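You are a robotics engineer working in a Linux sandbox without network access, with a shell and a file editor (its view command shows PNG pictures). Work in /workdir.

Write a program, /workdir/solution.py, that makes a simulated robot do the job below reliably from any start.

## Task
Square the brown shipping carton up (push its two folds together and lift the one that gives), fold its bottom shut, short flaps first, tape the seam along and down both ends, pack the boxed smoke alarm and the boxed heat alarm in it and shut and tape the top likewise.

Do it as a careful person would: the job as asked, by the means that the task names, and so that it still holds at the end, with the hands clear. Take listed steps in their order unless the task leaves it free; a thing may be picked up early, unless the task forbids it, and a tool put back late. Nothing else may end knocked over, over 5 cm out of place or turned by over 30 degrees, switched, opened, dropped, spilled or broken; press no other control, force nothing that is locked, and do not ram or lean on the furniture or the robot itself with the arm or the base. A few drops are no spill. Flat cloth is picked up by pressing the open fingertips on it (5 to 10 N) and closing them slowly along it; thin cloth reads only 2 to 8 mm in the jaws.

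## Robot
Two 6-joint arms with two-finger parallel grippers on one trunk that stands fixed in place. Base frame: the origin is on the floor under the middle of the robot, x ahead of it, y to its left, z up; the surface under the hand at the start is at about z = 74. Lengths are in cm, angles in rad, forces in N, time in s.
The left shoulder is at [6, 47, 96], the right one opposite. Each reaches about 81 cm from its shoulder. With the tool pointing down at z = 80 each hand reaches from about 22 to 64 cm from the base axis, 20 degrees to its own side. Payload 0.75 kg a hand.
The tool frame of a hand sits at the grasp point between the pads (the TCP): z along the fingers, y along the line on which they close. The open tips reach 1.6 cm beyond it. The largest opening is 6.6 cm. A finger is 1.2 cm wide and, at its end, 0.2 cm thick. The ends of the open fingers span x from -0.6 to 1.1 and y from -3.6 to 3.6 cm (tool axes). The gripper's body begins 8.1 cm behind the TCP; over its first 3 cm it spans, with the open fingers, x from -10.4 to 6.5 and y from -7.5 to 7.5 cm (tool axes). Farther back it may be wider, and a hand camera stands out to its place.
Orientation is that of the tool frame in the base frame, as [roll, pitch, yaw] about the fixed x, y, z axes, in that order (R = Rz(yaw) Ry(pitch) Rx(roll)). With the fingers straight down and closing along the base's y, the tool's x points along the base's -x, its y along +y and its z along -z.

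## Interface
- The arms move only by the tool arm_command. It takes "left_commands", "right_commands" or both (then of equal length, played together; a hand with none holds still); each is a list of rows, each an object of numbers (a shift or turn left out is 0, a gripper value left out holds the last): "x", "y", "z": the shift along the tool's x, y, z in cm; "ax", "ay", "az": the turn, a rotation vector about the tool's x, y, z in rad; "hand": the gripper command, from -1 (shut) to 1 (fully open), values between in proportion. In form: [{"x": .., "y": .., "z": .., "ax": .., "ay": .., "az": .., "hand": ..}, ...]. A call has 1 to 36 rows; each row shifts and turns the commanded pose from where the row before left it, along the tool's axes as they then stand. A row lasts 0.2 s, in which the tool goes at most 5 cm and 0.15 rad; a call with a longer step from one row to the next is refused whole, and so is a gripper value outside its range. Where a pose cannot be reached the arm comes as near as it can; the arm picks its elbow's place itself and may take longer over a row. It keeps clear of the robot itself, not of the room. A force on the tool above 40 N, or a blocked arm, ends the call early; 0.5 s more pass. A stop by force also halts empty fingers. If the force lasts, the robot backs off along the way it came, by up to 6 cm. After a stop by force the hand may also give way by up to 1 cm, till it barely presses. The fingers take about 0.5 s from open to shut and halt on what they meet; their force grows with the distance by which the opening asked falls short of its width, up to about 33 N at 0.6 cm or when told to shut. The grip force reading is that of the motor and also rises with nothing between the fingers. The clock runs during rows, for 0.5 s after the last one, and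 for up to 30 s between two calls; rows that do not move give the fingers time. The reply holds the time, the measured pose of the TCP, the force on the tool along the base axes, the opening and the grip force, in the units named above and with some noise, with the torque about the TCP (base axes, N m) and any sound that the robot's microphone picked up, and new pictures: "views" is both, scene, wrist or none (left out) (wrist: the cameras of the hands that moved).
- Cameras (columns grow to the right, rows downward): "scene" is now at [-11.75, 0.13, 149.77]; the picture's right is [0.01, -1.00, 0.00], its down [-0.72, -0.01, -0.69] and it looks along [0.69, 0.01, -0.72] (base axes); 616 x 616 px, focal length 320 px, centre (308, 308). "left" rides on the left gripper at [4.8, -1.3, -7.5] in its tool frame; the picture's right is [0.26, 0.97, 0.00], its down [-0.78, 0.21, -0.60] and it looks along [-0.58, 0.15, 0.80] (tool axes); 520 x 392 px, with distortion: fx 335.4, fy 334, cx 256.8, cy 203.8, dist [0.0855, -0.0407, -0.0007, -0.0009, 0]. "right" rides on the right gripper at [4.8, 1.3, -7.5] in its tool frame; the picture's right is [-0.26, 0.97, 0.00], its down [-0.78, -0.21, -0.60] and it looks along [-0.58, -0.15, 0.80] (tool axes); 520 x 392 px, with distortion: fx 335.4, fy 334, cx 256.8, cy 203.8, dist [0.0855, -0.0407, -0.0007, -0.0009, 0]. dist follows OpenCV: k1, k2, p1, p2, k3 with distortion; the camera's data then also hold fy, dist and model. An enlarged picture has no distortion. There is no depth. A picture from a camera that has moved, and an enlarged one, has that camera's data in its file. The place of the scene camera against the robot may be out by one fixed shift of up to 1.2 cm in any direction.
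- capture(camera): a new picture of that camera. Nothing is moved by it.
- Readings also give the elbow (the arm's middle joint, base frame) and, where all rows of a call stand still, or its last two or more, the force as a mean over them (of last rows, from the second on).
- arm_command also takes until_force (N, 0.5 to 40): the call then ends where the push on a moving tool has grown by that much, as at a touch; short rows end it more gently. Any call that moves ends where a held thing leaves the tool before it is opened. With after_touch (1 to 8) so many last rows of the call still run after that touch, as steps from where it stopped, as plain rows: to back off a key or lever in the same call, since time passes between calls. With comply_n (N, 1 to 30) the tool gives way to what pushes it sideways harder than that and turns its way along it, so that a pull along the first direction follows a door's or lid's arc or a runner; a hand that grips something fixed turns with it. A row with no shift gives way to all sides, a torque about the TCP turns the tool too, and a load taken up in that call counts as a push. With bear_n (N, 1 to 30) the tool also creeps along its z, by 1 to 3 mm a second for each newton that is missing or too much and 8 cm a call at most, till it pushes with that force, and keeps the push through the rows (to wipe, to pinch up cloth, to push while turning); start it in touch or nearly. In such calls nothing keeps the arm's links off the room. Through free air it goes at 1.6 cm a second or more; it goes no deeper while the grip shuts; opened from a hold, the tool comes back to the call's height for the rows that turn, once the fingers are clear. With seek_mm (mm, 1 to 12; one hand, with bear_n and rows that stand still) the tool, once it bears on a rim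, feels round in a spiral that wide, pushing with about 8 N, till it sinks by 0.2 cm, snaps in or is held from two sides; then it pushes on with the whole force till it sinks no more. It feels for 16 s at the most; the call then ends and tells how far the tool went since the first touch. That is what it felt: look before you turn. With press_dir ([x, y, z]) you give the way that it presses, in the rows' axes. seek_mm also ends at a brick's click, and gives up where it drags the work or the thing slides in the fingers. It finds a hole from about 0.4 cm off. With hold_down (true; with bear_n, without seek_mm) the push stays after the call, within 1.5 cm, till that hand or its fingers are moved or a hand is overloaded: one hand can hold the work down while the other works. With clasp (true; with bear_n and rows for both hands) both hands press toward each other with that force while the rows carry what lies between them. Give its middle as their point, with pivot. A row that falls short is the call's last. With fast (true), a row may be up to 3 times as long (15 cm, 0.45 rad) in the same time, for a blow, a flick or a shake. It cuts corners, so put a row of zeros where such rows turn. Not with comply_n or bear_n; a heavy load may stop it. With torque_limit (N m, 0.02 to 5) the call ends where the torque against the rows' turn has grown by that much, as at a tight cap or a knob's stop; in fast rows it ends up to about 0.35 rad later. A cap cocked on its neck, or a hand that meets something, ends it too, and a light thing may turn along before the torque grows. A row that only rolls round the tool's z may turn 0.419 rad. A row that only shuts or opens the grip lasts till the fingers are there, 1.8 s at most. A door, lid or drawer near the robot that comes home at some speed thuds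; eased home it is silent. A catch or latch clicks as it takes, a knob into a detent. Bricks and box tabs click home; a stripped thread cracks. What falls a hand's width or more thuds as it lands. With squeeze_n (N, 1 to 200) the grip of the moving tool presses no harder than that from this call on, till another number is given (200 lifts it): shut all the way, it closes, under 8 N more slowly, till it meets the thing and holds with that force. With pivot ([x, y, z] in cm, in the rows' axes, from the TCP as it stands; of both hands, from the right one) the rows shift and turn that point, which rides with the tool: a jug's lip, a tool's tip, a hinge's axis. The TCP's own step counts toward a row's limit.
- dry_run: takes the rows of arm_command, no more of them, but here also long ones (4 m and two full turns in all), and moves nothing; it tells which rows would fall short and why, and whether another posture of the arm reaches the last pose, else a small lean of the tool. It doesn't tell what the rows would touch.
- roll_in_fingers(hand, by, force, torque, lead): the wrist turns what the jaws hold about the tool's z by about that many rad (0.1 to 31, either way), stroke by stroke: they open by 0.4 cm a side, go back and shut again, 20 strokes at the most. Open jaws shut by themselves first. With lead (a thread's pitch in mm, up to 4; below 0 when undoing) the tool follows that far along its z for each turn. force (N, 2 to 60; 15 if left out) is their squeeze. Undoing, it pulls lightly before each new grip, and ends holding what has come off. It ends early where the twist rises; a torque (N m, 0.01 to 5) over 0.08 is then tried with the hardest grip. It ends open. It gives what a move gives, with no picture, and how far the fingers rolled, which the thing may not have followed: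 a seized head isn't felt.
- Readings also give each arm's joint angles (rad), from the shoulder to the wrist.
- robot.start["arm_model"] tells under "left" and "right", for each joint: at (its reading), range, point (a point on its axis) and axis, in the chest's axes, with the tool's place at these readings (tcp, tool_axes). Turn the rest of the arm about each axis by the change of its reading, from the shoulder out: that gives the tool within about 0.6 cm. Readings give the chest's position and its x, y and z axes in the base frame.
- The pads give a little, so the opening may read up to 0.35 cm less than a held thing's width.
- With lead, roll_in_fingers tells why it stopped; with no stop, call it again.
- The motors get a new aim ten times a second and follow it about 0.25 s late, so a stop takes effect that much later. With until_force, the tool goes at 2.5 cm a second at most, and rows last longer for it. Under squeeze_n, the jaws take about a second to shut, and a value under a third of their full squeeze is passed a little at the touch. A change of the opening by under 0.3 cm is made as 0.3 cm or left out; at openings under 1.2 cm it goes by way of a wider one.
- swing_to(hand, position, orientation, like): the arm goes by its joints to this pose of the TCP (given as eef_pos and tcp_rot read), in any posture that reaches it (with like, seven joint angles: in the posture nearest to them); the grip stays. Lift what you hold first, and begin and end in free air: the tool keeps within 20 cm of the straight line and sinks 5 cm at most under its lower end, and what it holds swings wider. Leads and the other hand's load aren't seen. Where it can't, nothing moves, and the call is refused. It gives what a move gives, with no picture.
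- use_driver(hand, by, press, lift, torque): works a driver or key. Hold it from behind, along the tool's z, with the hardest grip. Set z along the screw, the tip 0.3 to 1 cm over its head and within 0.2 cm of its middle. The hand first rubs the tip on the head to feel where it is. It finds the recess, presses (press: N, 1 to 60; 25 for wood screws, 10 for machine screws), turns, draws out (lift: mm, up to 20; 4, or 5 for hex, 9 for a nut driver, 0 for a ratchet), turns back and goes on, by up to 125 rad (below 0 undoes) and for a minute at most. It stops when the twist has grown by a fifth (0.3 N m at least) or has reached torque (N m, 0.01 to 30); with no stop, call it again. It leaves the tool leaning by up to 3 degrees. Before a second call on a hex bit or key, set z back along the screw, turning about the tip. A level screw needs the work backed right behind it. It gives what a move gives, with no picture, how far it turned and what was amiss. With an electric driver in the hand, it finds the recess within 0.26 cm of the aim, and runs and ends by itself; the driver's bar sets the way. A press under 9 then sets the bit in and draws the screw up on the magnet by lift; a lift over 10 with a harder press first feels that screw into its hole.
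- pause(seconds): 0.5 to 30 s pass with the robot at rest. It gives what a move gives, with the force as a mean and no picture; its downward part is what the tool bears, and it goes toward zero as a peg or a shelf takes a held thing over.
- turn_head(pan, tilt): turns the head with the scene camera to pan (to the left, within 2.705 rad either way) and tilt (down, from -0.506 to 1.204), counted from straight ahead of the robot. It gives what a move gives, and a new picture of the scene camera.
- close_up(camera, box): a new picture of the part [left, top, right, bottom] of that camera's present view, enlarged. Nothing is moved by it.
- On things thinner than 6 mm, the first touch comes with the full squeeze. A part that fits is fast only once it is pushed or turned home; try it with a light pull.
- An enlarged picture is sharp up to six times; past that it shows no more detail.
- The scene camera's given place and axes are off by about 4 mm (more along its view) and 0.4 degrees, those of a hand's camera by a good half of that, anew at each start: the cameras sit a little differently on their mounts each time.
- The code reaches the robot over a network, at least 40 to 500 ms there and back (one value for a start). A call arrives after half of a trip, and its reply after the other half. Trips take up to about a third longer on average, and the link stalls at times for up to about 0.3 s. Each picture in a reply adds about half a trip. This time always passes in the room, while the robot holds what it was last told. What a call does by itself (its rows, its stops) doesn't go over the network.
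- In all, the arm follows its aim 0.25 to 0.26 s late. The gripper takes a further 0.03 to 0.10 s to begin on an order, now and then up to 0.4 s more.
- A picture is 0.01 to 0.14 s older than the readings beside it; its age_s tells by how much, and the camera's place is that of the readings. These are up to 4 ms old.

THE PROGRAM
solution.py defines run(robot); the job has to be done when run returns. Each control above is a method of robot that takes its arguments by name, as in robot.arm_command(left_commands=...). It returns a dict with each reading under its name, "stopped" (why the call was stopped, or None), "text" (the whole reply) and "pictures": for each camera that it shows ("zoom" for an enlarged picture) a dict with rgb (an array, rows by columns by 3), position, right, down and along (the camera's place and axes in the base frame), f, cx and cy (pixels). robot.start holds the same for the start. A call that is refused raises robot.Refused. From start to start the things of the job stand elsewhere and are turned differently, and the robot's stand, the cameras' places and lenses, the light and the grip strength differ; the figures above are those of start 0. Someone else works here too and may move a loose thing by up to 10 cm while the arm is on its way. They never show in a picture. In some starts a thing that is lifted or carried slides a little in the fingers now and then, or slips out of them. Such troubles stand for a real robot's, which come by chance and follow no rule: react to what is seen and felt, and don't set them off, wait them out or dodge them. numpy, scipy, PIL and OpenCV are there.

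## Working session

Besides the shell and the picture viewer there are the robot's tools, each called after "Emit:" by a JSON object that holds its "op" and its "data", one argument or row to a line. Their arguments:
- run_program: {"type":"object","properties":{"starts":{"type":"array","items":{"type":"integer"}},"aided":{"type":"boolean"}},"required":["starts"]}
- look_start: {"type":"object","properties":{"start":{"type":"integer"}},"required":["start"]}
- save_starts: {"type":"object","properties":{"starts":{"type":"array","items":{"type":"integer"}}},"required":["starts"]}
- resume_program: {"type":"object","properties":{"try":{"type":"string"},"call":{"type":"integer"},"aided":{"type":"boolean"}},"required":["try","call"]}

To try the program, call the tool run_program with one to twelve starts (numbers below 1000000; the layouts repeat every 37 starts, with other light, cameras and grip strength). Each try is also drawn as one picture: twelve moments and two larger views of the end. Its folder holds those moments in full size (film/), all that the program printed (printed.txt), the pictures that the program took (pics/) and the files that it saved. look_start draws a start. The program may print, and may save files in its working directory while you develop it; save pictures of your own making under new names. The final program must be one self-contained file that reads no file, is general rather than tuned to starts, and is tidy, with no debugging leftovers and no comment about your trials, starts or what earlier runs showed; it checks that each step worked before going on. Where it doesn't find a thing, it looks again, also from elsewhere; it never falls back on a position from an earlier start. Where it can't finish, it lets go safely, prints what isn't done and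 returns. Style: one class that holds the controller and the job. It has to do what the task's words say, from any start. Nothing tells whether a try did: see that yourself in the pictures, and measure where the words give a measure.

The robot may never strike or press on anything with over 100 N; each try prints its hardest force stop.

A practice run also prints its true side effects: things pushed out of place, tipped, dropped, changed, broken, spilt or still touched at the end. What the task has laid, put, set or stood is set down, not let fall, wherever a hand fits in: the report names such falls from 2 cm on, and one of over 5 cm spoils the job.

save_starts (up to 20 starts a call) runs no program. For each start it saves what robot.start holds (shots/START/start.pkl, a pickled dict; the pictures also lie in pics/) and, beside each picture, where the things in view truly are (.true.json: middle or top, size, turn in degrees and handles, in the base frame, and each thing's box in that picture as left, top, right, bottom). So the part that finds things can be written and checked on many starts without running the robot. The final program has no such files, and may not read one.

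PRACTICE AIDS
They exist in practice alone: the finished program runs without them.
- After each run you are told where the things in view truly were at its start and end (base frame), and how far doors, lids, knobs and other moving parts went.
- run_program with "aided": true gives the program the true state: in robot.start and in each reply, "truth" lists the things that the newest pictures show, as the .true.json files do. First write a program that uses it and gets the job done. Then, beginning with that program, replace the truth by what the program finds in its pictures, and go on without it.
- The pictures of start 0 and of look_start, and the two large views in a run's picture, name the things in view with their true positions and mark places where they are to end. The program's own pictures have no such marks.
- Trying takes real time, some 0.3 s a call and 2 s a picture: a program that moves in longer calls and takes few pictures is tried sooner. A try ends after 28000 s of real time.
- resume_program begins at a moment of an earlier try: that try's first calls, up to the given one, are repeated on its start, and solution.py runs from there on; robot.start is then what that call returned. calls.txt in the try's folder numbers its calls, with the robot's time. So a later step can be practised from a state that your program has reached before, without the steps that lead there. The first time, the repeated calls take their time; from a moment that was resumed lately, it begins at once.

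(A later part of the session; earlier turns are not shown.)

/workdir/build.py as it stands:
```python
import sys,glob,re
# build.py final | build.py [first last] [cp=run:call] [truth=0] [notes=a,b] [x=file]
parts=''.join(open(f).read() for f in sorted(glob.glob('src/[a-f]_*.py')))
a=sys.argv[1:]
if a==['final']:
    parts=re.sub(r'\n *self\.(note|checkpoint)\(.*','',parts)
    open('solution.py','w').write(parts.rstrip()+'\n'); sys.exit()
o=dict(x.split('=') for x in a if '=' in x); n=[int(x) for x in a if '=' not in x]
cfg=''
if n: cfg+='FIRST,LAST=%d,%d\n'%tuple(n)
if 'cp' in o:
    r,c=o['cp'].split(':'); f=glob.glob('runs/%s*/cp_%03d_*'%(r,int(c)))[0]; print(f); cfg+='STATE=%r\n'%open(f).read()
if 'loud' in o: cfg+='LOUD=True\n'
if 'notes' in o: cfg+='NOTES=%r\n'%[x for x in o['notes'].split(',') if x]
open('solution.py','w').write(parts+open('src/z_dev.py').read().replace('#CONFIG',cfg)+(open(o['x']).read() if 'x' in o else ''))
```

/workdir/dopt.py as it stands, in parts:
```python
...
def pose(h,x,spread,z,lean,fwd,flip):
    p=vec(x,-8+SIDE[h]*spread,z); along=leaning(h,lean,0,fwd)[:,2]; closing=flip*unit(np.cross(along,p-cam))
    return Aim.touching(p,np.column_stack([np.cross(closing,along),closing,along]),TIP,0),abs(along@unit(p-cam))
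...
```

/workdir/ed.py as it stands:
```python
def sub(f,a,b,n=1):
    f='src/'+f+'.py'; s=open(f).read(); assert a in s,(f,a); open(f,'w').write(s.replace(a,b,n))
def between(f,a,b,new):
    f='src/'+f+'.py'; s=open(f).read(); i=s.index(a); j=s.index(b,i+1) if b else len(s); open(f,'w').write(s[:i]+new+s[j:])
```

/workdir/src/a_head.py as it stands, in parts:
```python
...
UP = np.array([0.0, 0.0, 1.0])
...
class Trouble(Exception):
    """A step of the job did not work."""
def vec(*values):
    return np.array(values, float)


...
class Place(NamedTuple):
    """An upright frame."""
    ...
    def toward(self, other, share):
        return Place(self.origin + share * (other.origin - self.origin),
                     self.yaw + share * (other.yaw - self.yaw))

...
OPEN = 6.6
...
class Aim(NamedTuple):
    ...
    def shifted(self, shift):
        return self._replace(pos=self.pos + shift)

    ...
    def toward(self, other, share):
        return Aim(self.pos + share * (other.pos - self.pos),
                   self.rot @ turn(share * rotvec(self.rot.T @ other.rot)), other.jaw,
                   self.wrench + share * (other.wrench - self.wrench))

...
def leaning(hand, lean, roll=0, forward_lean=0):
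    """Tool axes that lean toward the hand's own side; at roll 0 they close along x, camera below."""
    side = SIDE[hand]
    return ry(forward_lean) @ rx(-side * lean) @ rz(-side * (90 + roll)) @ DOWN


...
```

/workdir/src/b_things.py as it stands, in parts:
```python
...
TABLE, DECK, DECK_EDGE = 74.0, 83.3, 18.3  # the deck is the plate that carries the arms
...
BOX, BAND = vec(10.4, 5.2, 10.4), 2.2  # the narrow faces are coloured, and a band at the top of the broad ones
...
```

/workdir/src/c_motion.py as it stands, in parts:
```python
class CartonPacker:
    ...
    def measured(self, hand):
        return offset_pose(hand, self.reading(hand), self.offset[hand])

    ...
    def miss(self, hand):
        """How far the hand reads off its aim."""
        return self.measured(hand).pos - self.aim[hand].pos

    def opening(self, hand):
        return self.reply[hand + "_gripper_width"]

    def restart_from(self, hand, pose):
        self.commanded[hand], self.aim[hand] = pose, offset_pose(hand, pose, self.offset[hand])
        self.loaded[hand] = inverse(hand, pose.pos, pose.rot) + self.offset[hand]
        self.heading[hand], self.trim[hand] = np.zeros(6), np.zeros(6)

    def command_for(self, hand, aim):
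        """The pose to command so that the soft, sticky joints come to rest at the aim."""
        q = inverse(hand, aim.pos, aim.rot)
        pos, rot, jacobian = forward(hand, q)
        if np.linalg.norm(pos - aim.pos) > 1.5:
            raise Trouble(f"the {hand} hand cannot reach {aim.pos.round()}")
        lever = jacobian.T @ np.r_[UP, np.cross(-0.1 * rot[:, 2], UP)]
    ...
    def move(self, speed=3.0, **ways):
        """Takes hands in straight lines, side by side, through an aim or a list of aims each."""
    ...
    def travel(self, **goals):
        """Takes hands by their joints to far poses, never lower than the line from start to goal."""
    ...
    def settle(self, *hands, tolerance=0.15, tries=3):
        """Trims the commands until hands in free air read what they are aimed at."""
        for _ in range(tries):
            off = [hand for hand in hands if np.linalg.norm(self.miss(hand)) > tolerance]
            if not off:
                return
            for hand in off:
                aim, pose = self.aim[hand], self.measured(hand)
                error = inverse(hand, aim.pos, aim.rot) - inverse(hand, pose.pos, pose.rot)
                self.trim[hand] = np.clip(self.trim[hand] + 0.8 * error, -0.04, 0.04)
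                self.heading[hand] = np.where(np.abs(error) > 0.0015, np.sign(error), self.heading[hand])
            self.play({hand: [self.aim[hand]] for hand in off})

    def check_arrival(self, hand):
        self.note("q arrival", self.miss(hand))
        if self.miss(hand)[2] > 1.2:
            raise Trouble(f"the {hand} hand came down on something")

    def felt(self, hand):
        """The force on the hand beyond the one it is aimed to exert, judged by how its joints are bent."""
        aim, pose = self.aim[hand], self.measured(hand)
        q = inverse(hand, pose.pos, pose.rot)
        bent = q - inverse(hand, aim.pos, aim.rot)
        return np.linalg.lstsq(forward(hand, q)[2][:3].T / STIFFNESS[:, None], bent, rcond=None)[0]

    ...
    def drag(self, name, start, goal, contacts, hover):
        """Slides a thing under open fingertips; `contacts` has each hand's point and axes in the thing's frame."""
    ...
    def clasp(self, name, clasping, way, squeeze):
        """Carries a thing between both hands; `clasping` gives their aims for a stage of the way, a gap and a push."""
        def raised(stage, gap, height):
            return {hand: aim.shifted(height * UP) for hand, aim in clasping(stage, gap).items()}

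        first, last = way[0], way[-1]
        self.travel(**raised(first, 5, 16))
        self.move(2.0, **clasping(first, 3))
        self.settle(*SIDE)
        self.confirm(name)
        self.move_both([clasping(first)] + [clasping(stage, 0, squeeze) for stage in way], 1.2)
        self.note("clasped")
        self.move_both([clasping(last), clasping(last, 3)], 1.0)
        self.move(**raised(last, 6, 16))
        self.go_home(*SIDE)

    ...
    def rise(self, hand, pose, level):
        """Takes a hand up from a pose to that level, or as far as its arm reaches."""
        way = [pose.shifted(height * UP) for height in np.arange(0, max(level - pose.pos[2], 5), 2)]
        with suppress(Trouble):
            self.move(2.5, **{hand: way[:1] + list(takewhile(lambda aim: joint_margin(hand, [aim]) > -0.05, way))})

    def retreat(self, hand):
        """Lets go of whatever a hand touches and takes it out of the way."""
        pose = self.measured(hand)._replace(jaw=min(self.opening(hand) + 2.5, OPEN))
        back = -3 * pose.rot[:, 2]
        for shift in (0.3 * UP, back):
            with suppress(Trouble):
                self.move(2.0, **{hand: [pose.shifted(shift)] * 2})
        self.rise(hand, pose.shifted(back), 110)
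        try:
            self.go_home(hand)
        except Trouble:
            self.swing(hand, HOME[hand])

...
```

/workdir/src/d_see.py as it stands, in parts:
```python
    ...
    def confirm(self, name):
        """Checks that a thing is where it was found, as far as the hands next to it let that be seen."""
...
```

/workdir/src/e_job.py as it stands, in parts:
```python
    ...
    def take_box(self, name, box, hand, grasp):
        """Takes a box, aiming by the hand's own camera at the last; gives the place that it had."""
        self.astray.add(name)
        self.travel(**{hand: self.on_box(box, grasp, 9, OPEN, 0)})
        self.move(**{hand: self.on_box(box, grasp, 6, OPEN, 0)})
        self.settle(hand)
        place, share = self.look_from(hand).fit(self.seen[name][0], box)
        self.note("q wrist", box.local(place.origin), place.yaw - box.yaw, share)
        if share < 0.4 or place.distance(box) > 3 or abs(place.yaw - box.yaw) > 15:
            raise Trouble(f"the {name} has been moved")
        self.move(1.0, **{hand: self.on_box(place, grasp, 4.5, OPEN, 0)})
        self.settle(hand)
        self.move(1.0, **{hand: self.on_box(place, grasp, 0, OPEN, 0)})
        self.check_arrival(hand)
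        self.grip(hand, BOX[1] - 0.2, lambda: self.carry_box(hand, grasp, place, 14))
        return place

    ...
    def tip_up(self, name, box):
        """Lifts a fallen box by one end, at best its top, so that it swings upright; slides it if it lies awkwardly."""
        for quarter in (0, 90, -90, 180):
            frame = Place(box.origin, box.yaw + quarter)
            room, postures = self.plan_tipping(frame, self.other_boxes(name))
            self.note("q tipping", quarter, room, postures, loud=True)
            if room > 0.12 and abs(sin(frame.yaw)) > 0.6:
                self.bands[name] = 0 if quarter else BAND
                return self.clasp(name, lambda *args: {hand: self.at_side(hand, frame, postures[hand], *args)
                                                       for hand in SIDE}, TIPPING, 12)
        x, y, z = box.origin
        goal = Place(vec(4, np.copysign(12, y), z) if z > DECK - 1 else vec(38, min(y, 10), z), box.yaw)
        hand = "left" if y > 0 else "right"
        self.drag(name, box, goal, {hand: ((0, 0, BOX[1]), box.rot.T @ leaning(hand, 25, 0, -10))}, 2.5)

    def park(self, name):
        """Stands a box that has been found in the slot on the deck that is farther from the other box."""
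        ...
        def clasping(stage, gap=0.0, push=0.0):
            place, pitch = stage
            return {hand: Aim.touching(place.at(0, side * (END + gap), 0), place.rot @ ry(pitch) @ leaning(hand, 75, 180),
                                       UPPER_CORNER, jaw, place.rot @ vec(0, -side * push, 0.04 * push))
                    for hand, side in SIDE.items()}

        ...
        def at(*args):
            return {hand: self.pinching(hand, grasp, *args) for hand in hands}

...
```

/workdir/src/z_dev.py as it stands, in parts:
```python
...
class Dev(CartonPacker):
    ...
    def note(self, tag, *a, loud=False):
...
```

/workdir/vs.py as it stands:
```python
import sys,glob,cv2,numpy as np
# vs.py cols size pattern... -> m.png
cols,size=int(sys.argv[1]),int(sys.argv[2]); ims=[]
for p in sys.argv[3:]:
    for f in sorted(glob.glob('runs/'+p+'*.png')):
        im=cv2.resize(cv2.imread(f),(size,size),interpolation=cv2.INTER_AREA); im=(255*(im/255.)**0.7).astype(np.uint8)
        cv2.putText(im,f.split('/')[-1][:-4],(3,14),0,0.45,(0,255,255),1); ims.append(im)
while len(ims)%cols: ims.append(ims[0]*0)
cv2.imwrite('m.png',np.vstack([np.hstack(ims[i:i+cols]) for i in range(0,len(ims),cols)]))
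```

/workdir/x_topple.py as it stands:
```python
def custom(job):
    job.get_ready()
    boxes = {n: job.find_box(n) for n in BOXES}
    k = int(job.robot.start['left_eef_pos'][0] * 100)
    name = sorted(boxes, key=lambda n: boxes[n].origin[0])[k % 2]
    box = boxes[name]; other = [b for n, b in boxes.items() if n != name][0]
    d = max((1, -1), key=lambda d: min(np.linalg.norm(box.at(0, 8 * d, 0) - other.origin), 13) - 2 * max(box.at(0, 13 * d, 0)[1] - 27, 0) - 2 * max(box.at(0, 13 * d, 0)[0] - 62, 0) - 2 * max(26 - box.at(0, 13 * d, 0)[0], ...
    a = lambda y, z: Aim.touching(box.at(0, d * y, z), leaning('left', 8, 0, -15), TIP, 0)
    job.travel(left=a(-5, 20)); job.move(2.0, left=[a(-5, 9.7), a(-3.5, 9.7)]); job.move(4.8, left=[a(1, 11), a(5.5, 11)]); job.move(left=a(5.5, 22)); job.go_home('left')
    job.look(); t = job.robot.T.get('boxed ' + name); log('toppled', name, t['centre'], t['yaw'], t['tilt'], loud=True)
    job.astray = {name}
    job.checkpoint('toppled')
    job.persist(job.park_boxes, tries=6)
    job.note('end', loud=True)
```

Emit:
{"op": "run_program", "data": {
  "starts": [25,28,30,31],
  "aided": true
}}

```text
start 25: the program ran to its end; ended at 165 s after 115 calls; force stops 0; side effects: sh smoke is still touched; sh heat is still touched; picture: runs/119_start25/film.png
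truly, at the start (base frame, cm): brown shipping carton middle [34.1, -13.3, 74.2], turned -92.0 degrees; boxed smoke alarm middle [30.5, 14.9, 79.2], turned 122.0 degrees; brown shipping carton inside top [28.4, -13.1, 82.8], turned -92.0 degrees; boxed heat alarm middle [49.0, 9.8, 79.2], turned 40.0 degrees; brown shipping carton left wall middle [34.3, -9.8, 74.9], turned to 2.0 degrees (shut 90.0, open 0.0); brown shipping carton front top flap middle [44.8, -13.7, 74.2], turned to 0.0 degrees (shut 90.0, open 0.0); brown shipping carton left top flap middle [44.5, -10.2, 74.9], turned to 0.0 degrees (shut 90.0, open 0.0); brown shipping carton back wall middle [33.5, -30.3, 75.2], turned to 178.0 degrees (shut 90.0, open 0.0); brown shipping carton back top flap middle [44.2, -30.7, 75.2], turned to 0.0 degrees (shut 90.0, open 0.0); brown shipping carton left bottom flap middle [24.0, -9.4, 74.9], turned to 0.0 degrees (shut 90.0, open 0.0); brown shipping carton front bottom flap middle [23.5, -12.9, 74.2], turned to 0.0 degrees (shut 90.0, open 0.0); brown shipping carton back bottom flap middle [22.9, -29.9, 75.2], turned to 0.0 degrees (shut 90.0, open 0.0); carton leaflet middle [75.5, -16.6, 87.3], turned -85.0 degrees; red tape gun middle [42.4, -53.8, 76.9], turned 5.0 degrees
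truly, at the end (base frame, cm): brown shipping carton middle [34.1, -13.3, 74.2], turned -92.0 degrees; boxed smoke alarm middle [-5.8, -2.6, 88.5], turned 90.0 degrees; brown shipping carton inside top [28.4, -13.1, 82.8], turned -92.0 degrees; boxed heat alarm middle [6.8, -2.7, 88.5], turned 90.0 degrees; brown shipping carton back wall middle [33.5, -30.3, 75.2], turned to 178.0 degrees (shut 90.0, open 0.0); brown shipping carton back bottom flap middle [22.9, -29.9, 75.2], turned to 0.0 degrees (shut 90.0, open 0.0); red tape gun middle [42.4, -53.8, 76.9], turned 5.0 degrees; brown shipping carton back top flap middle [44.2, -30.7, 75.2], turned to 0.0 degrees (shut 90.0, open 0.0)
truly, parts that move: brown shipping carton left wall turns from 90 (shut) to 0 (open) degrees: 2 at the start, 2 to 2 on the way, 2 at the end; brown shipping carton front top flap turns from 90 (shut) to 0 (open) degrees: 0 at the start, 0 to 0 on the way, 0 at the end; brown shipping carton left top flap turns from 90 (shut) to 0 (open) degrees: 0 at the start, 0 to 0 on the way, 0 at the end; brown shipping carton back wall turns from 90 (shut) to 0 (open) degrees: 178 at the start, 178 to 178 on the way, 178 at the end; brown shipping carton back top flap turns from 90 (shut) to 0 (open) degrees: 0 at the start, 0 to 0 on the way, 0 at the end; brown shipping carton left bottom flap turns from 90 (shut) to 0 (open) degrees: 0 at the start, 0 to 0 on the way, 0 at the end; brown shipping carton front bottom flap turns from 90 (shut) to 0 (open) degrees: 0 at the start, 0 to 0 on the way, 0 at the end; brown shipping carton back bottom flap turns from 90 (shut) to 0 (open) degrees: 0 at the start, 0 to 0 on the way, 0 at the end
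toppled heat alarm [43.6, 16.4, 76.6] 40.00 90
41 fallen heat alarm (43.6 16.6 74.0|40) 0.42 0.27  
68 fallen heat alarm (43.6 16.6 74.0|40) 0.62 0.30  
72 q tipping 0 0.15 {'left': (-115, -20), 'right': (-115, 20)}  
86 fallen heat alarm (52.0 15.9 74.0|55) -0.34 0.65  
115 end  |  wall - B - - - 0 T - - - 0

start 28: the program ran to its end; ended at 310 s after 253 calls; force stops 0; side effects: sh smoke is still touched; sh heat is still touched; picture: runs/119_start28/film.png
truly, at the start (base frame, cm): brown shipping carton middle [38.1, -9.1, 74.2], turned -94.0 degrees; boxed smoke alarm middle [32.9, 25.1, 79.2], turned -140.0 degrees; brown shipping carton inside top [32.4, -8.7, 82.8], turned -94.0 degrees; boxed heat alarm middle [43.8, 10.5, 79.2], turned -11.0 degrees; brown shipping carton left wall middle [38.3, -5.6, 74.9], turned to 2.0 degrees (shut 90.0, open 0.0); brown shipping carton left bottom flap middle [28.1, -4.9, 74.9], turned to 0.0 degrees (shut 90.0, open 0.0); brown shipping carton front bottom flap middle [27.5, -8.4, 74.2], turned to 0.0 degrees (shut 90.0, open 0.0); brown shipping carton back wall middle [37.0, -26.1, 75.2], turned to 178.0 degrees (shut 90.0, open 0.0); brown shipping carton left top flap middle [48.6, -6.3, 74.9], turned to 0.0 degrees (shut 90.0, open 0.0); brown shipping carton back bottom flap middle [26.4, -25.3, 75.2], turned to 0.0 degrees (shut 90.0, open 0.0); brown shipping carton front top flap middle [48.7, -9.8, 74.2], turned to 0.0 degrees (shut 90.0, open 0.0); brown shipping carton back top flap middle [47.6, -26.8, 75.2], turned to 0.0 degrees (shut 90.0, open 0.0); carton leaflet middle [70.3, -2.2, 87.3], turned -74.0 degrees
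truly, at the end (base frame, cm): brown shipping carton middle [38.7, -10.3, 74.2], turned -96.0 degrees; boxed smoke alarm middle [6.1, -3.0, 88.5], turned 91.0 degrees; brown shipping carton inside top [33.0, -9.7, 82.8], turned -96.0 degrees; boxed heat alarm middle [-6.3, -3.3, 88.5], turned 91.0 degrees; red tape gun middle [42.4, -48.8, 76.9], turned 5.0 degrees; brown shipping carton right bottom flap middle [26.3, -29.6, 74.5], turned to -0.0 degrees (shut 90.0, open 0.0); brown shipping carton right wall middle [36.5, -30.7, 74.5], turned to 2.0 degrees (shut 90.0, open 0.0); brown shipping carton back bottom flap middle [26.3, -26.0, 75.2], turned to 0.0 degrees (shut 90.0, open 0.0); brown shipping carton back wall middle [36.9, -27.2, 75.2], turned to 178.0 degrees (shut 90.0, open 0.0); brown shipping carton right top flap middle [46.7, -31.8, 74.5], turned to 0.0 degrees (shut 90.0, open 0.0); brown shipping carton back top flap middle [47.5, -28.3, 75.2], turned to 0.0 degrees (shut 90.0, open 0.0)
truly, parts that move: brown shipping carton left wall turns from 90 (shut) to 0 (open) degrees: 2 at the start, 2 to 2 on the way, 2 at the end; brown shipping carton left bottom flap turns from 90 (shut) to 0 (open) degrees: 0 at the start, 0 to 0 on the way, 0 at the end; brown shipping carton front bottom flap turns from 90 (shut) to 0 (open) degrees: 0 at the start, 0 to 0.1 on the way, 0.1 at the end; brown shipping carton back wall turns from 90 (shut) to 0 (open) degrees: 178 at the start, 178 to 178 on the way, 178 at the end; brown shipping carton left top flap turns from 90 (shut) to 0 (open) degrees: 0 at the start, 0 to 0 on the way, -0 at the end; brown shipping carton back bottom flap turns from 90 (shut) to 0 (open) degrees: 0 at the start, 0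 to 0 on the way, 0 at the end; brown shipping carton front top flap turns from 90 (shut) to 0 (open) degrees: 0 at the start, 0 to 0.1 on the way, 0.1 at the end; brown shipping carton back top flap turns from 90 (shut) to 0 (open) degrees: 0 at the start, 0 to 0 on the way, 0 at the end
.72 0.43  
70 fallen smoke alarm (37.9 19.5 74.0|217) 0.72 0.42  
74 q tipping 0 0.08 {'left': (-115, -20), 'right': (-115, 20)}  
74 q tipping 90 -0.18 {'left': (-115, 20), 'right': (-115, 0)}  
74 q tipping -90 -0.11 {'left': (-115, 20), 'right': (-115, -20)}  
74 q tipping 180 0.07 {'left': (-115, -20), 'right': (115, 20)}  
90 fallen smoke alarm (38.6 10.3 74.0|218) 0.71 0.42  
94 q tipping 0 -0.04 {'left': (-115, -20), 'right': (-115, 20)}  
94 q tipping 90 0.02 {'left': (-115, 20), 'right': (115, -20)}  
94 q tipping -90 0.25 {'left': (-115, 20), 'right': (-115, -20)}  
107 fallen smoke alarm (36.0 8.7 74.0|226) 0.72 0.43  
111 q tipping 0 0.02 {'left': (115, -20), 'right': (-115, 20)}  
111 q tipping 90 0.03 {'left': (-115, 20), 'right': (115, -20)}  
111 q tipping -90 -0.50 {'left': (-115, 20), 'right': (115, -20)}  
111 q tipping 180 -0.20 {'left': (-115, -20), 'right': (115, 10)}  
127 fallen smoke alarm (38.0 7.7 74.0|221) 0.72 0.45  
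131 q tipping 0 -0.02 {'left': (-115, -20), 'right': (-115, 20)}  
131 q tipping 90 0.10 {'left': (-115, 20), 'right': (115, -20)}  
131 q tipping -90 0.10 {'left': (-115, 20), 'right': (115, -20)}  
131 q tipping 180 -0.20 {'left': (-115, -20), 'right': (115, 10)}  
148 fallen smoke alarm (38.6 7.6 74.0|224) 0.72 0.30  
152 q tipping 0 0.03 {'left': (-115, -20), 'right': (-115, 20)}  
152 q tipping 90 -0.00 {'left': (-115, 20), 'right': (115, -20)}  
152 q tipping -90 0.07 {'left': (-115, 20), 'right': (115, -20)}  
152 q tipping 180 -0.02 {'left': (-115, -20), 'right': (-115, 20)}  
167 fallen smoke alarm (38.7 7.4 74.0|225) 0.72 0.30  
171 q tipping 0 0.04 {'left': (115, -20), 'right': (-115, 20)}  
171 q tipping 90 -0.02 {'left': (-115, 20), 'right': (115, -20)}  
171 q tipping -90 0.09 {'left': (-115, 20), 'right': (-115, -20)}  
171 q tipping 180 -0.01 {'left': (-115, -20), 'right': (-115, 20)}  
187 fallen smoke alarm (39.2 7.2 74.0|228) 0.72 0.43  
191 q tipping 0 0.10 {'left': (-115, -20), 'right': (-115, 20)}  
191 q tipping 90 -0.18 {'left': (-115, 20), 'right': (-115, 0)}  
191 q tipping -90 -0.10 {'left': (-115, 20), 'right': (-115, -20)}  
191 q tipping 180 0.05 {'left': (115, -20), 'right': (-115, 20)}  
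206 fallen smoke alarm (39.2 7.1 74.0|229) 0.73 0.43  
210 q tipping 0 0.12 {'left': (-115, -20), 'right': (-115, 20)}  
219 retry park_boxes the boxes could not be set aside  |  wall - B - -0 - 0 T - - - 0
223 fallen smoke alarm (50.8 9.9 74.0|93) 0.02 0.74  
253 end  |  wall - B - -0 - 0 T - - - 0

start 30: the program ran to its end; ended at 147 s after 123 calls; force stops 0; side effects: sh heat broken; sh smoke is still touched; sh heat is still touched; picture: runs/119_start30/film.png
truly, at the start (base frame, cm): brown shipping carton middle [37.5, -16.9, 74.2], turned -100.0 degrees; boxed smoke alarm middle [32.8, 5.4, 79.2], turned 35.0 degrees; brown shipping carton inside top [31.9, -15.9, 82.8], turned -100.0 degrees; boxed heat alarm middle [43.5, 8.8, 79.2], turned 91.0 degrees; brown shipping carton back wall middle [34.6, -33.7, 75.2], turned to 178.0 degrees (shut 90.0, open 0.0); brown shipping carton back bottom flap middle [24.1, -31.8, 75.2], turned to 0.0 degrees (shut 90.0, open 0.0); brown shipping carton left wall middle [38.1, -13.5, 74.9], turned to 2.0 degrees (shut 90.0, open 0.0); brown shipping carton front bottom flap middle [27.0, -15.1, 74.2], turned to 0.0 degrees (shut 90.0, open 0.0); brown shipping carton back top flap middle [45.0, -35.5, 75.2], turned to 0.0 degrees (shut 90.0, open 0.0); brown shipping carton left bottom flap middle [28.0, -11.7, 74.9], turned to 0.0 degrees (shut 90.0, open 0.0); brown shipping carton front top flap middle [48.0, -18.8, 74.2], turned to 0.0 degrees (shut 90.0, open 0.0); brown shipping carton left top flap middle [48.2, -15.2, 74.9], turned to 0.0 degrees (shut 90.0, open 0.0); carton leaflet middle [67.8, -17.9, 87.3], turned -94.0 degrees; red tape gun middle [42.4, -58.8, 76.9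], turned 5.0 degrees
truly, at the end (base frame, cm): brown shipping carton middle [37.5, -16.9, 74.2], turned -100.0 degrees; boxed smoke alarm middle [-5.7, -2.9, 88.5], turned -92.0 degrees; brown shipping carton inside top [31.9, -15.9, 82.8], turned -100.0 degrees; boxed heat alarm middle [7.2, -3.2, 88.5], turned -80.0 degrees; brown shipping carton back wall middle [34.6, -33.7, 75.2], turned to 178.0 degrees (shut 90.0, open 0.0); brown shipping carton back bottom flap middle [24.1, -31.8, 75.2], turned to 0.0 degrees (shut 90.0, open 0.0); brown shipping carton back top flap middle [45.0, -35.5, 75.2], turned to 0.0 degrees (shut 90.0, open 0.0); red tape gun middle [42.4, -58.8, 76.9], turned 5.0 degrees
truly, parts that move: brown shipping carton back wall turns from 90 (shut) to 0 (open) degrees: 178 at the start, 178 to 178 on the way, 178 at the end; brown shipping carton back bottom flap turns from 90 (shut) to 0 (open) degrees: 0 at the start, 0 to 0 on the way, 0 at the end; brown shipping carton left wall turns from 90 (shut) to 0 (open) degrees: 2 at the start, 2 to 2 on the way, 2 at the end; brown shipping carton front bottom flap turns from 90 (shut) to 0 (open) degrees: 0 at the start, 0 to 0 on the way, 0 at the end; brown shipping carton back top flap turns from 90 (shut) to 0 (open) degrees: 0 at the start, 0 to 0 on the way, 0 at the end; brown shipping carton left bottom flap turns from 90 (shut) to 0 (open) degrees: 0 at the start, 0 to 0 on the way, 0 at the end; brown shipping carton front top flap turns from 90 (shut) to 0 (open) degrees: 0 at the start, 0 to 0 on the way, 0 at the end; brown shipping carton left top flap turns from 90 (shut) to 0 (open) degrees: 0 at the start, 0 to 0 on the way, 0 at the end
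toppled heat alarm [51.7, 8.8, 76.6] 91.00 90
41 fallen heat alarm (51.4 9.3 74.0|272) 0.84 0.46  
68 fallen heat alarm (51.4 9.3 74.0|271) 0.85 0.47  
72 q tipping 0 0.09 {'left': (-115, -10), 'right': (-115, -20)}  
72 q tipping 90 -0.18 {'left': (-115, 0), 'right': (115, 20)}  
72 q tipping -90 -0.18 {'left': (-115, 0), 'right': (115, 20)}  
72 q tipping 180 0.25 {'left': (-115, 0), 'right': (-115, -20)}  
79 retry park_boxes the heat alarm has been moved  |  [ 38.1 -13.5  74.9] [ 34.6 -33.7  75.2] wall 2 B 0 - 0 0 T 0 - 0 0
  HEARD 84 heard: crack
91 fallen heat alarm (55.0 -0.5 74.0|260) -0.07 0.73 crack 
123 end  |  wall - B - - - 0 T - - - 0

start 31: the program ran to its end; ended at 193 s after 135 calls; force stops 1, the hardest at 40 N; side effects: sh smoke is still touched; sh heat is still touched; picture: runs/119_start31/film.png
truly, at the start (base frame, cm): brown shipping carton middle [39.0, -5.5, 74.2], turned -90.0 degrees; boxed smoke alarm middle [32.1, 23.0, 79.2], turned -50.0 degrees; brown shipping carton inside top [33.3, -5.5, 82.8], turned -90.0 degrees; boxed heat alarm middle [49.2, 20.3, 79.2], turned 155.0 degrees; brown shipping carton left wall middle [39.0, -2.0, 74.9], turned to 2.0 degrees (shut 90.0, open 0.0); brown shipping carton left bottom flap middle [28.8, -2.0, 74.9], turned to 0.0 degrees (shut 90.0, open 0.0); brown shipping carton front bottom flap middle [28.4, -5.5, 74.2], turned to 0.0 degrees (shut 90.0, open 0.0); brown shipping carton back wall middle [39.0, -22.5, 75.2], turned to 178.0 degrees (shut 90.0, open 0.0); brown shipping carton back bottom flap middle [28.4, -22.5, 75.2], turned to 0.0 degrees (shut 90.0, open 0.0); brown shipping carton left top flap middle [49.2, -2.0, 74.9], turned to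 0.0 degrees (shut 90.0, open 0.0); brown shipping carton front top flap middle [49.6, -5.5, 74.2], turned to 0.0 degrees (shut 90.0, open 0.0); brown shipping carton back top flap middle [49.6, -22.5, 75.2], turned to 0.0 degrees (shut 90.0, open 0.0)
truly, at the end (base frame, cm): brown shipping carton middle [39.0, -5.6, 74.2], turned -90.0 degrees; boxed smoke alarm middle [-5.5, -3.7, 88.5], turned -90.0 degrees; brown shipping carton inside top [33.3, -5.6, 82.8], turned -90.0 degrees; boxed heat alarm middle [7.5, -3.9, 88.5], turned 107.0 degrees; red tape gun middle [42.4, -48.8, 76.9], turned 5.0 degrees; brown shipping carton right bottom flap middle [28.7, -26.1, 74.5], turned to -0.0 degrees (shut 90.0, open 0.0); brown shipping carton back bottom flap middle [28.3, -22.6, 75.2], turned to 0.0 degrees (shut 90.0, open 0.0); brown shipping carton right wall middle [39.0, -26.1, 74.5], turned to 2.0 degrees (shut 90.0, open 0.0); brown shipping carton back wall middle [39.0, -22.6, 75.2], turned to 178.0 degrees (shut 90.0, open 0.0); brown shipping carton right top flap middle [49.2, -26.1, 74.5], turned to -0.0 degrees (shut 90.0, open 0.0)
truly, parts that move: brown shipping carton left wall turns from 90 (shut) to 0 (open) degrees: 2 at the start, 2 to 2 on the way, 2 at the end; brown shipping carton left bottom flap turns from 90 (shut) to 0 (open) degrees: 0 at the start, 0 to 0 on the way, 0 at the end; brown shipping carton front bottom flap turns from 90 (shut) to 0 (open) degrees: 0 at the start, 0 to 0 on the way, 0 at the end; brown shipping carton back wall turns from 90 (shut) to 0 (open) degrees: 178 at the start, 178 to 178 on the way, 178 at the end; brown shipping carton back bottom flap turns from 90 (shut) to 0 (open) degrees: 0 at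 the start, 0 to 0 on the way, 0 at the end; brown shipping carton left top flap turns from 90 (shut) to 0 (open) degrees: 0 at the start, 0 to 0.3 on the way, 0.3 at the end; brown shipping carton front top flap turns from 90 (shut) to 0 (open) degrees: 0 at the start, 0 to 0.1 on the way, 0 at the end; brown shipping carton back top flap turns from 90 (shut) to 0 (open) degrees: 0 at the start, 0 to 0 on the way, 0 at the end
toppled heat alarm [45.1, 12.3, 77.0] 156.00 87
41 fallen heat alarm (44.7 11.9 74.0|157) 0.54 0.29  
65 fallen heat alarm (44.7 11.9 74.0|157) 0.56 0.29  
69 q tipping 0 -0.18 {'left': (115, 10), 'right': (-115, 0)}  
69 q tipping 90 0.25 {'left': (115, -20), 'right': (-115, 0)}  
  TEXT 75 stopped in row 12 (right hand): the force on the tool passed its limit at 40 N (the readings are from after th
76 retry park_boxes stopped in row 12 (right hand): the force on the tool passed its limit at 40 N (the readings are from after the stop); the commanded pose is now the measured one  |  [39.  -2.1 74.9] [ 39.  -22.6  75.2] wall 2 B 0 -0 0 0 T 0 - 0 0
88 fallen heat alarm (44.2 14.4 74.0|147) 0.53 0.34  
92 q tipping 0 -0.18 {'left': (-115, 20), 'right': (-115, 0)}  
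92 q tipping 90 0.25 {'left': (-115, -20), 'right': (115, 10)}  
106 fallen heat alarm (45.8 16.4 74.0|177) -0.09 0.51  
135 end  |  wall - B - -0 - 0 T - - - -
```

```bash
cd /workdir && sed -n 60,100p runs/119_start30/log.txt | cut -c1-220; sed -n 70,92p runs/119_start30/calls.txt | cut -c1-200; ls runs/119_start30 | tail -40
```

```text
70 87.1 s close_up
71 87.3 s capture
72 87.5 s close_up
73 91.1 s arm_command
74 93.5 s arm_command
75 94.2 s arm_command
76 95.0 s arm_command
77 95.8 s arm_command
78 95.8 s close_up
79 96.0 s close_up
80 97.0 s arm_command
81 98.2 s arm_command
82 101.9 s arm_command
83 104.7 s arm_command
84 105.9 s arm_command
85 107.0 s arm_command
86 110.6 s arm_command
87 114.0 s arm_command
88 114.0 s capture
89 114.3 s close_up
90 114.5 s capture
91 114.7 s close_up
92 114.8 s capture
g014_tip.json
g014_tip.png
g016_tip.json
g016_tip.png
g018_tip.json
g018_tip.png
g020_tip.json
g020_tip.png
g022_tip.json
g022_tip.png
g024_tip.json
g024_tip.png
g027_tape_gun.json
g027_tape_gun.png
g029_smoke_alarm.json
g029_smoke_alarm.png
g031_heat_alarm.json
g031_heat_alarm.png
g045_smoke_alarm.json
g045_smoke_alarm.png
g072_smoke_alarm.json
g072_smoke_alarm.png
g078_still.json
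g078_still.png
g079_retry.json
g079_retry.png
g095_smoke_alarm.json
g095_smoke_alarm.png
g097_heat_alarm.json
g097_heat_alarm.png
g120_smoke_alarm.json
g120_smoke_alarm.png
g122_heat_alarm.json
g122_heat_alarm.png
g123_end.json
g123_end.png
log.txt
pics
printed.txt
solution.py
```

```bash
cd /workdir && tail -32 runs/119_start30/log.txt | cut -c1-220; python3 vs.py 2 600 119_start30/g078 119_start30/g079
```

```text
22 tip right [ 36.21 -38.05  94.11] [ 0.99 -1.48] 0.97  
24 tip left [ 26.12  22.03 102.03] [-0.25 -1.23] 0.82  
24 tip right [ 25.98 -37.99 102.11] [ 0.99 -1.36] 0.97  
25 calibrated 20 [-0.85  0.06 -0.57  0.24  0.31  0.39] [ 0.29  0.17  0.11  0.73  1.31 -0.  ] [ 0.47  0.18 -0.42  0.26  0.55 -0.  ] 0.06  
27 seen tape gun (42.0 -58.0 74.0|6) 0.91  ERR -0.39 0.80 0.8
29 seen smoke alarm (32.6 5.8 74.0|35) 0.68  ERR -0.20 0.41 -0.2
31 seen heat alarm (43.1 9.2 74.0|94) 0.80  ERR -0.44 0.36 2.9
toppled heat alarm [51.7, 8.8, 76.6] 91.00 90
== 37 t=52 toppled
41 fallen heat alarm (51.4 9.3 74.0|272) 0.84 0.46  
45 seen smoke alarm (32.5 5.8 74.0|34) 0.67  ERR -0.32 0.38 -0.7
50 q wrist [-0.12 -0.1   0.  ] 3.10 0.90  
53 q arrival [-0.09  0.01 -0.02]  
57 q arrival [-0.04  0.18  0.13]  
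68 fallen heat alarm (51.4 9.3 74.0|271) 0.85 0.47  
72 seen smoke alarm (-5.9 -2.8 83.3|88) 0.80  ERR -0.19 0.08 0.2
72 q tipping 0 0.09 {'left': (-115, -10), 'right': (-115, -20)}  
72 q tipping 90 -0.18 {'left': (-115, 0), 'right': (115, 20)}  
72 q tipping -90 -0.18 {'left': (-115, 0), 'right': (115, 20)}  
72 q tipping 180 0.25 {'left': (-115, 0), 'right': (-115, -20)}  
78 still (51.4 9.3 74.0|271) (51.2 6.1 74.0|270) 20.88 61.70 0.26  
79 retry park_boxes the heat alarm has been moved  |  [ 38.1 -13.5  74.9] [ 34.6 -33.7  75.2] wall 2 B 0 - 0 0 T 0 - 0 0
  HEARD 84 heard: crack
91 fallen heat alarm (55.0 -0.5 74.0|260) -0.07 0.73 crack 
95 seen smoke alarm (-5.9 -2.8 83.3|88) 0.81  ERR -0.19 0.09 0.2
97 seen heat alarm (49.5 0.8 74.0|-21) 0.73  ERR -0.48 0.25 -89.4
103 q wrist [-0.04 -0.02  0.  ] 2.92 0.69  
107 q arrival [-0.06 -0.1   0.03]  
111 q arrival [-0.35 -0.11  0.18]  
120 seen smoke alarm (-5.9 -2.8 83.3|88) 0.83  ERR -0.19 0.08 0.2
122 seen heat alarm (7.0 -3.0 83.3|84) 0.48  ERR -0.21 0.17 -17.2
123 end  |  wall - B - - - 0 T - - - 0
```

View /workdir/m.png

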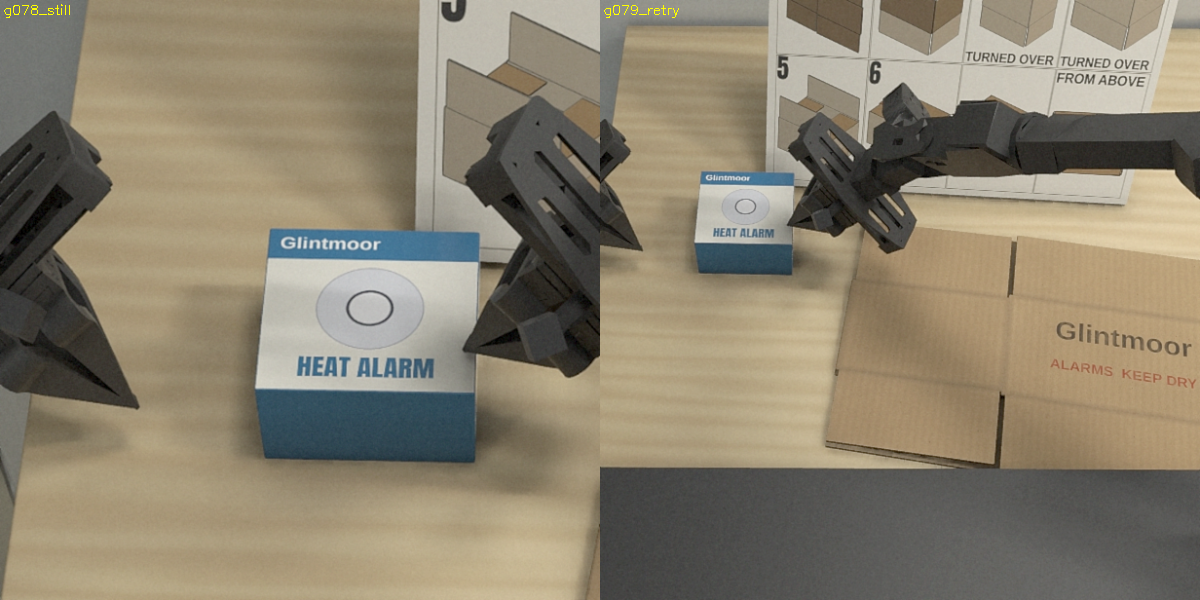

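```bash
cd /workdir && cat > /tmp/p.py <<'EOF'
import sys; sys.path.insert(0,'/workdir')
from ed import *
sub('c_motion','''        """Trims the commands until hands in free air read what they are aimed at."""
        for _ in range(tries):
''','''        """Trims the commands until hands in free air read what they are aimed at."""
        self.check_arrival(*hands)
        for _ in range(tries):
''')
between('c_motion','    def check_arrival(','    def felt(','''    def check_arrival(self, *hands):
        for hand in hands:
            self.note("q arrival", np.linalg.norm(self.miss(hand)), self.miss(hand))
            if np.linalg.norm(self.miss(hand)) > 1.4:
                raise Trouble(f"the {hand} hand ran into something")

''')
sub('e_job','''        self.check_arrival(hand)
        self.settle(hand)
''','''        self.settle(hand)
''')
sub('c_motion','''        self.travel(**raised(first, 5, 16))
        self.move(2.0, **clasping(first, 3))
''','''        self.travel(**raised(first, 5, 16))
        self.move(**raised(first, 4.5, 10))
        self.confirm(name)
        self.move(2.0, **clasping(first, 3))
''')
between('c_motion','        pose = self.measured(hand)._replace(jaw=min(','        self.rise(hand, pose.shifted(back), 110)','''        self.trim[hand] = np.zeros(6)
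        eased = self.measured(hand).shifted(0.3 * UP)
        opened = eased._replace(jaw=min(self.opening(hand) + 2.5, OPEN))
        backed = opened.shifted(-3 * opened.rot[:, 2])
        for aims in ([eased, eased, opened, opened], [backed]):
            with suppress(Trouble):
                self.move(2.0, **{hand: aims})
''')
sub('c_motion','self.rise(hand, pose.shifted(back), 110)','self.rise(hand, backed, 110)')
sub('e_job','''        x, y, z = box.origin
        goal = Place(vec(4, np.copysign(12, y), z) if z > DECK - 1 else vec(38, min(y, 10), z), box.yaw)
        hand = "left" if y > 0 else "right"
        self.drag(name, box, goal, {hand: ((0, 0, BOX[1]), box.rot.T @ leaning(hand, 25, 0, -10))}, 2.5)
''','''        x, y, z = box.origin
        goal = Place(vec(4, np.copysign(12, y), z) if z > DECK - 1 else vec(38, min(y, 10), z), 90 * round(box.yaw / 90))
        hand = "left" if y > 0 else "right"
        rot = box.toward(goal, 0.5).rot.T @ leaning(hand, 25, 0, -10)
        self.drag(name, box, goal, {hand: ((0, 0, BOX[1]), rot)}, 2.5)
''')
EOF
python3 /tmp/p.py && sed -n '/def retreat/,/def clear_hands/p' src/c_motion.py && python3 build.py notes=x x=x_topple.py
```

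```text
    def retreat(self, hand):
        """Lets go of whatever a hand touches and takes it out of the way."""
        self.trim[hand] = np.zeros(6)
        eased = self.measured(hand).shifted(0.3 * UP)
        opened = eased._replace(jaw=min(self.opening(hand) + 2.5, OPEN))
        backed = opened.shifted(-3 * opened.rot[:, 2])
        for aims in ([eased, eased, opened, opened], [backed]):
            with suppress(Trouble):
                self.move(2.0, **{hand: aims})
        self.rise(hand, backed, 110)
        try:
            self.go_home(hand)
        except Trouble:
            self.swing(hand, HOME[hand])

    def clear_hands(self):
```

Emit:
{"op": "run_program", "data": {
  "starts": [28,30],
  "aided": true
}}

```text
start 28: the program ran to its end; ended at 173 s after 134 calls; force stops 0; side effects: sh smoke is still touched; sh heat is still touched; picture: runs/120_start28/film.png
truly, at the start (base frame, cm): brown shipping carton middle [38.1, -9.1, 74.2], turned -94.0 degrees; boxed smoke alarm middle [32.9, 25.1, 79.2], turned -140.0 degrees; brown shipping carton inside top [32.4, -8.7, 82.8], turned -94.0 degrees; boxed heat alarm middle [43.8, 10.5, 79.2], turned -11.0 degrees; brown shipping carton left wall middle [38.3, -5.6, 74.9], turned to 2.0 degrees (shut 90.0, open 0.0); brown shipping carton left bottom flap middle [28.1, -4.9, 74.9], turned to 0.0 degrees (shut 90.0, open 0.0); brown shipping carton front bottom flap middle [27.5, -8.4, 74.2], turned to 0.0 degrees (shut 90.0, open 0.0); brown shipping carton back wall middle [37.0, -26.1, 75.2], turned to 178.0 degrees (shut 90.0, open 0.0); brown shipping carton left top flap middle [48.6, -6.3, 74.9], turned to 0.0 degrees (shut 90.0, open 0.0); brown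 shipping carton back bottom flap middle [26.4, -25.3, 75.2], turned to 0.0 degrees (shut 90.0, open 0.0); brown shipping carton front top flap middle [48.7, -9.8, 74.2], turned to 0.0 degrees (shut 90.0, open 0.0); brown shipping carton back top flap middle [47.6, -26.8, 75.2], turned to 0.0 degrees (shut 90.0, open 0.0); carton leaflet middle [70.3, -2.2, 87.3], turned -74.0 degrees
truly, at the end (base frame, cm): brown shipping carton middle [38.1, -9.1, 74.2], turned -94.0 degrees; boxed smoke alarm middle [7.0, -3.2, 88.5], turned -80.0 degrees; brown shipping carton inside top [32.4, -8.7, 82.8], turned -94.0 degrees; boxed heat alarm middle [-5.9, -3.1, 88.5], turned 91.0 degrees; red tape gun middle [42.4, -48.8, 76.9], turned 5.0 degrees; brown shipping carton right bottom flap middle [26.5, -28.9, 74.5], turned to -0.0 degrees (shut 90.0, open 0.0); brown shipping carton right wall middle [36.7, -29.6, 74.5], turned to 2.0 degrees (shut 90.0, open 0.0); brown shipping carton back bottom flap middle [26.4, -25.3, 75.2], turned to 0.0 degrees (shut 90.0, open 0.0); brown shipping carton back wall middle [37.0, -26.1, 75.2], turned to 178.0 degrees (shut 90.0, open 0.0); brown shipping carton right top flap middle [47.0, -30.2, 74.5], turned to -0.0 degrees (shut 90.0, open 0.0); brown shipping carton back top flap middle [47.6, -26.8, 75.2], turned to 0.0 degrees (shut 90.0, open 0.0)
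truly, parts that move: brown shipping carton left wall turns from 90 (shut) to 0 (open) degrees: 2 at the start, 2 to 2 on the way, 2 at the end; brown shipping carton left bottom flap turns from 90 (shut) to 0 (open) degrees: 0 at the start, 0 to 0 on the way, 0 at the end; brown shipping carton front bottom flap turns from 90 (shut) to 0 (open) degrees: 0 at the start, 0 to 0 on the way, 0 at the end; brown shipping carton back wall turns from 90 (shut) to 0 (open) degrees: 178 at the start, 178 to 178 on the way, 178 at the end; brown shipping carton left top flap turns from 90 (shut) to 0 (open) degrees: 0 at the start, 0 to 0 on the way, 0 at the end; brown shipping carton back bottom flap turns from 90 (shut) to 0 (open) degrees: 0 at the start, 0 to 0 on the way, 0 at the end; brown shipping carton front top flap turns from 90 (shut) to 0 (open) degrees: 0 at the start, 0 to 0 on the way, 0 at the end; brown shipping carton back top flap turns from 90 (shut) to 0 (open) degrees: 0 at the start, 0 to 0 on the way, 0 at the end
toppled smoke alarm [37.6, 19.3, 76.6] -143.00 90
41 fallen smoke alarm (37.9 19.5 74.0|216) 0.72 0.42  
67 fallen smoke alarm (37.8 19.5 74.0|216) 0.71 0.42  
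71 q tipping 0 0.09 {'left': (115, -20), 'right': (115, 20)}  
71 q tipping 90 -0.18 {'left': (-115, 20), 'right': (-115, 0)}  
71 q tipping -90 -0.11 {'left': (-115, 20), 'right': (-115, -20)}  
71 q tipping 180 0.03 {'left': (-115, -20), 'right': (115, 20)}  
86 fallen smoke alarm (38.9 12.5 74.0|214) 0.71 0.42  
90 q tipping 0 -0.05 {'left': (115, -20), 'right': (115, 20)}  
90 q tipping 90 -0.03 {'left': (-115, 20), 'right': (115, -20)}  
90 q tipping -90 0.22 {'left': (-115, 20), 'right': (115, -20)}  
106 fallen smoke alarm (52.5 11.9 74.0|82) -0.00 0.80  
134 end  |  wall - B - -0 - 0 T - - - 0

start 30: the program ran to its end; ended at 162 s after 134 calls; force stops 0; side effects: sh smoke is still touched; sh heat is still touched; picture: runs/120_start30/film.png
truly, at the start (base frame, cm): brown shipping carton middle [37.5, -16.9, 74.2], turned -100.0 degrees; boxed smoke alarm middle [32.8, 5.4, 79.2], turned 35.0 degrees; brown shipping carton inside top [31.9, -15.9, 82.8], turned -100.0 degrees; boxed heat alarm middle [43.5, 8.8, 79.2], turned 91.0 degrees; brown shipping carton back wall middle [34.6, -33.7, 75.2], turned to 178.0 degrees (shut 90.0, open 0.0); brown shipping carton back bottom flap middle [24.1, -31.8, 75.2], turned to 0.0 degrees (shut 90.0, open 0.0); brown shipping carton left wall middle [38.1, -13.5, 74.9], turned to 2.0 degrees (shut 90.0, open 0.0); brown shipping carton front bottom flap middle [27.0, -15.1, 74.2], turned to 0.0 degrees (shut 90.0, open 0.0); brown shipping carton back top flap middle [45.0, -35.5, 75.2], turned to 0.0 degrees (shut 90.0, open 0.0); brown shipping carton left bottom flap middle [28.0, -11.7, 74.9], turned to 0.0 degrees (shut 90.0, open 0.0); brown shipping carton front top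 flap middle [48.0, -18.8, 74.2], turned to 0.0 degrees (shut 90.0, open 0.0); brown shipping carton left top flap middle [48.2, -15.2, 74.9], turned to 0.0 degrees (shut 90.0, open 0.0); carton leaflet middle [67.8, -17.9, 87.3], turned -94.0 degrees; red tape gun middle [42.4, -58.8, 76.9], turned 5.0 degrees
truly, at the end (base frame, cm): brown shipping carton middle [37.5, -16.9, 74.2], turned -100.0 degrees; boxed smoke alarm middle [-5.8, -2.8, 88.5], turned -93.0 degrees; brown shipping carton inside top [31.9, -15.9, 82.8], turned -100.0 degrees; boxed heat alarm middle [7.3, -3.4, 88.5], turned 87.0 degrees; brown shipping carton back wall middle [34.6, -33.7, 75.2], turned to 178.0 degrees (shut 90.0, open 0.0); brown shipping carton back bottom flap middle [24.1, -31.8, 75.2], turned to 0.0 degrees (shut 90.0, open 0.0); brown shipping carton back top flap middle [45.0, -35.5, 75.2], turned to 0.0 degrees (shut 90.0, open 0.0); red tape gun middle [42.4, -58.8, 76.9], turned 5.0 degrees
truly, parts that move: brown shipping carton back wall turns from 90 (shut) to 0 (open) degrees: 178 at the start, 178 to 178 on the way, 178 at the end; brown shipping carton back bottom flap turns from 90 (shut) to 0 (open) degrees: 0 at the start, 0 to 0 on the way, 0 at the end; brown shipping carton left wall turns from 90 (shut) to 0 (open) degrees: 2 at the start, 2 to 2 on the way, 2 at the end; brown shipping carton front bottom flap turns from 90 (shut) to 0 (open) degrees: 0 at the start, 0 to 0 on the way, 0 at the end; brown shipping carton back top flap turns from 90 (shut) to 0 (open) degrees: 0 at the start, 0 to 0 on the way, 0 at the end; brown shipping carton left bottom flap turns from 90 (shut) to 0 (open) degrees: 0 at the start, 0 to 0 on the way, 0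 at the end; brown shipping carton front top flap turns from 90 (shut) to 0 (open) degrees: 0 at the start, 0 to 0 on the way, 0 at the end; brown shipping carton left top flap turns from 90 (shut) to 0 (open) degrees: 0 at the start, 0 to 0 on the way, 0 at the end
toppled heat alarm [52.0, 8.8, 76.6] 91.00 90
41 fallen heat alarm (51.7 9.2 74.0|271) 0.84 0.47  
68 fallen heat alarm (51.7 9.2 74.0|271) 0.85 0.47  
72 q tipping 0 0.08 {'left': (-115, -10), 'right': (-115, -20)}  
72 q tipping 90 -0.18 {'left': (-115, 0), 'right': (115, 20)}  
72 q tipping -90 -0.18 {'left': (-115, 0), 'right': (115, 20)}  
72 q tipping 180 0.25 {'left': (-115, 0), 'right': (-115, -20)}  
86 fallen heat alarm (52.5 9.1 74.0|278) 0.86 0.60  
90 q tipping 0 -0.06 {'left': (-115, -10), 'right': (-115, -20)}  
90 q tipping 90 -0.18 {'left': (-115, 0), 'right': (115, 20)}  
90 q tipping -90 -0.18 {'left': (-115, 0), 'right': (115, 20)}  
90 q tipping 180 0.19 {'left': (-115, 0), 'right': (-115, -20)}  
105 fallen heat alarm (57.4 8.3 74.0|301) 0.12 0.85  
134 end  |  wall - B - - - 0 T - - - 0
```

```bash
cd /workdir && python3 build.py notes=x
```

```text
(no output)
```

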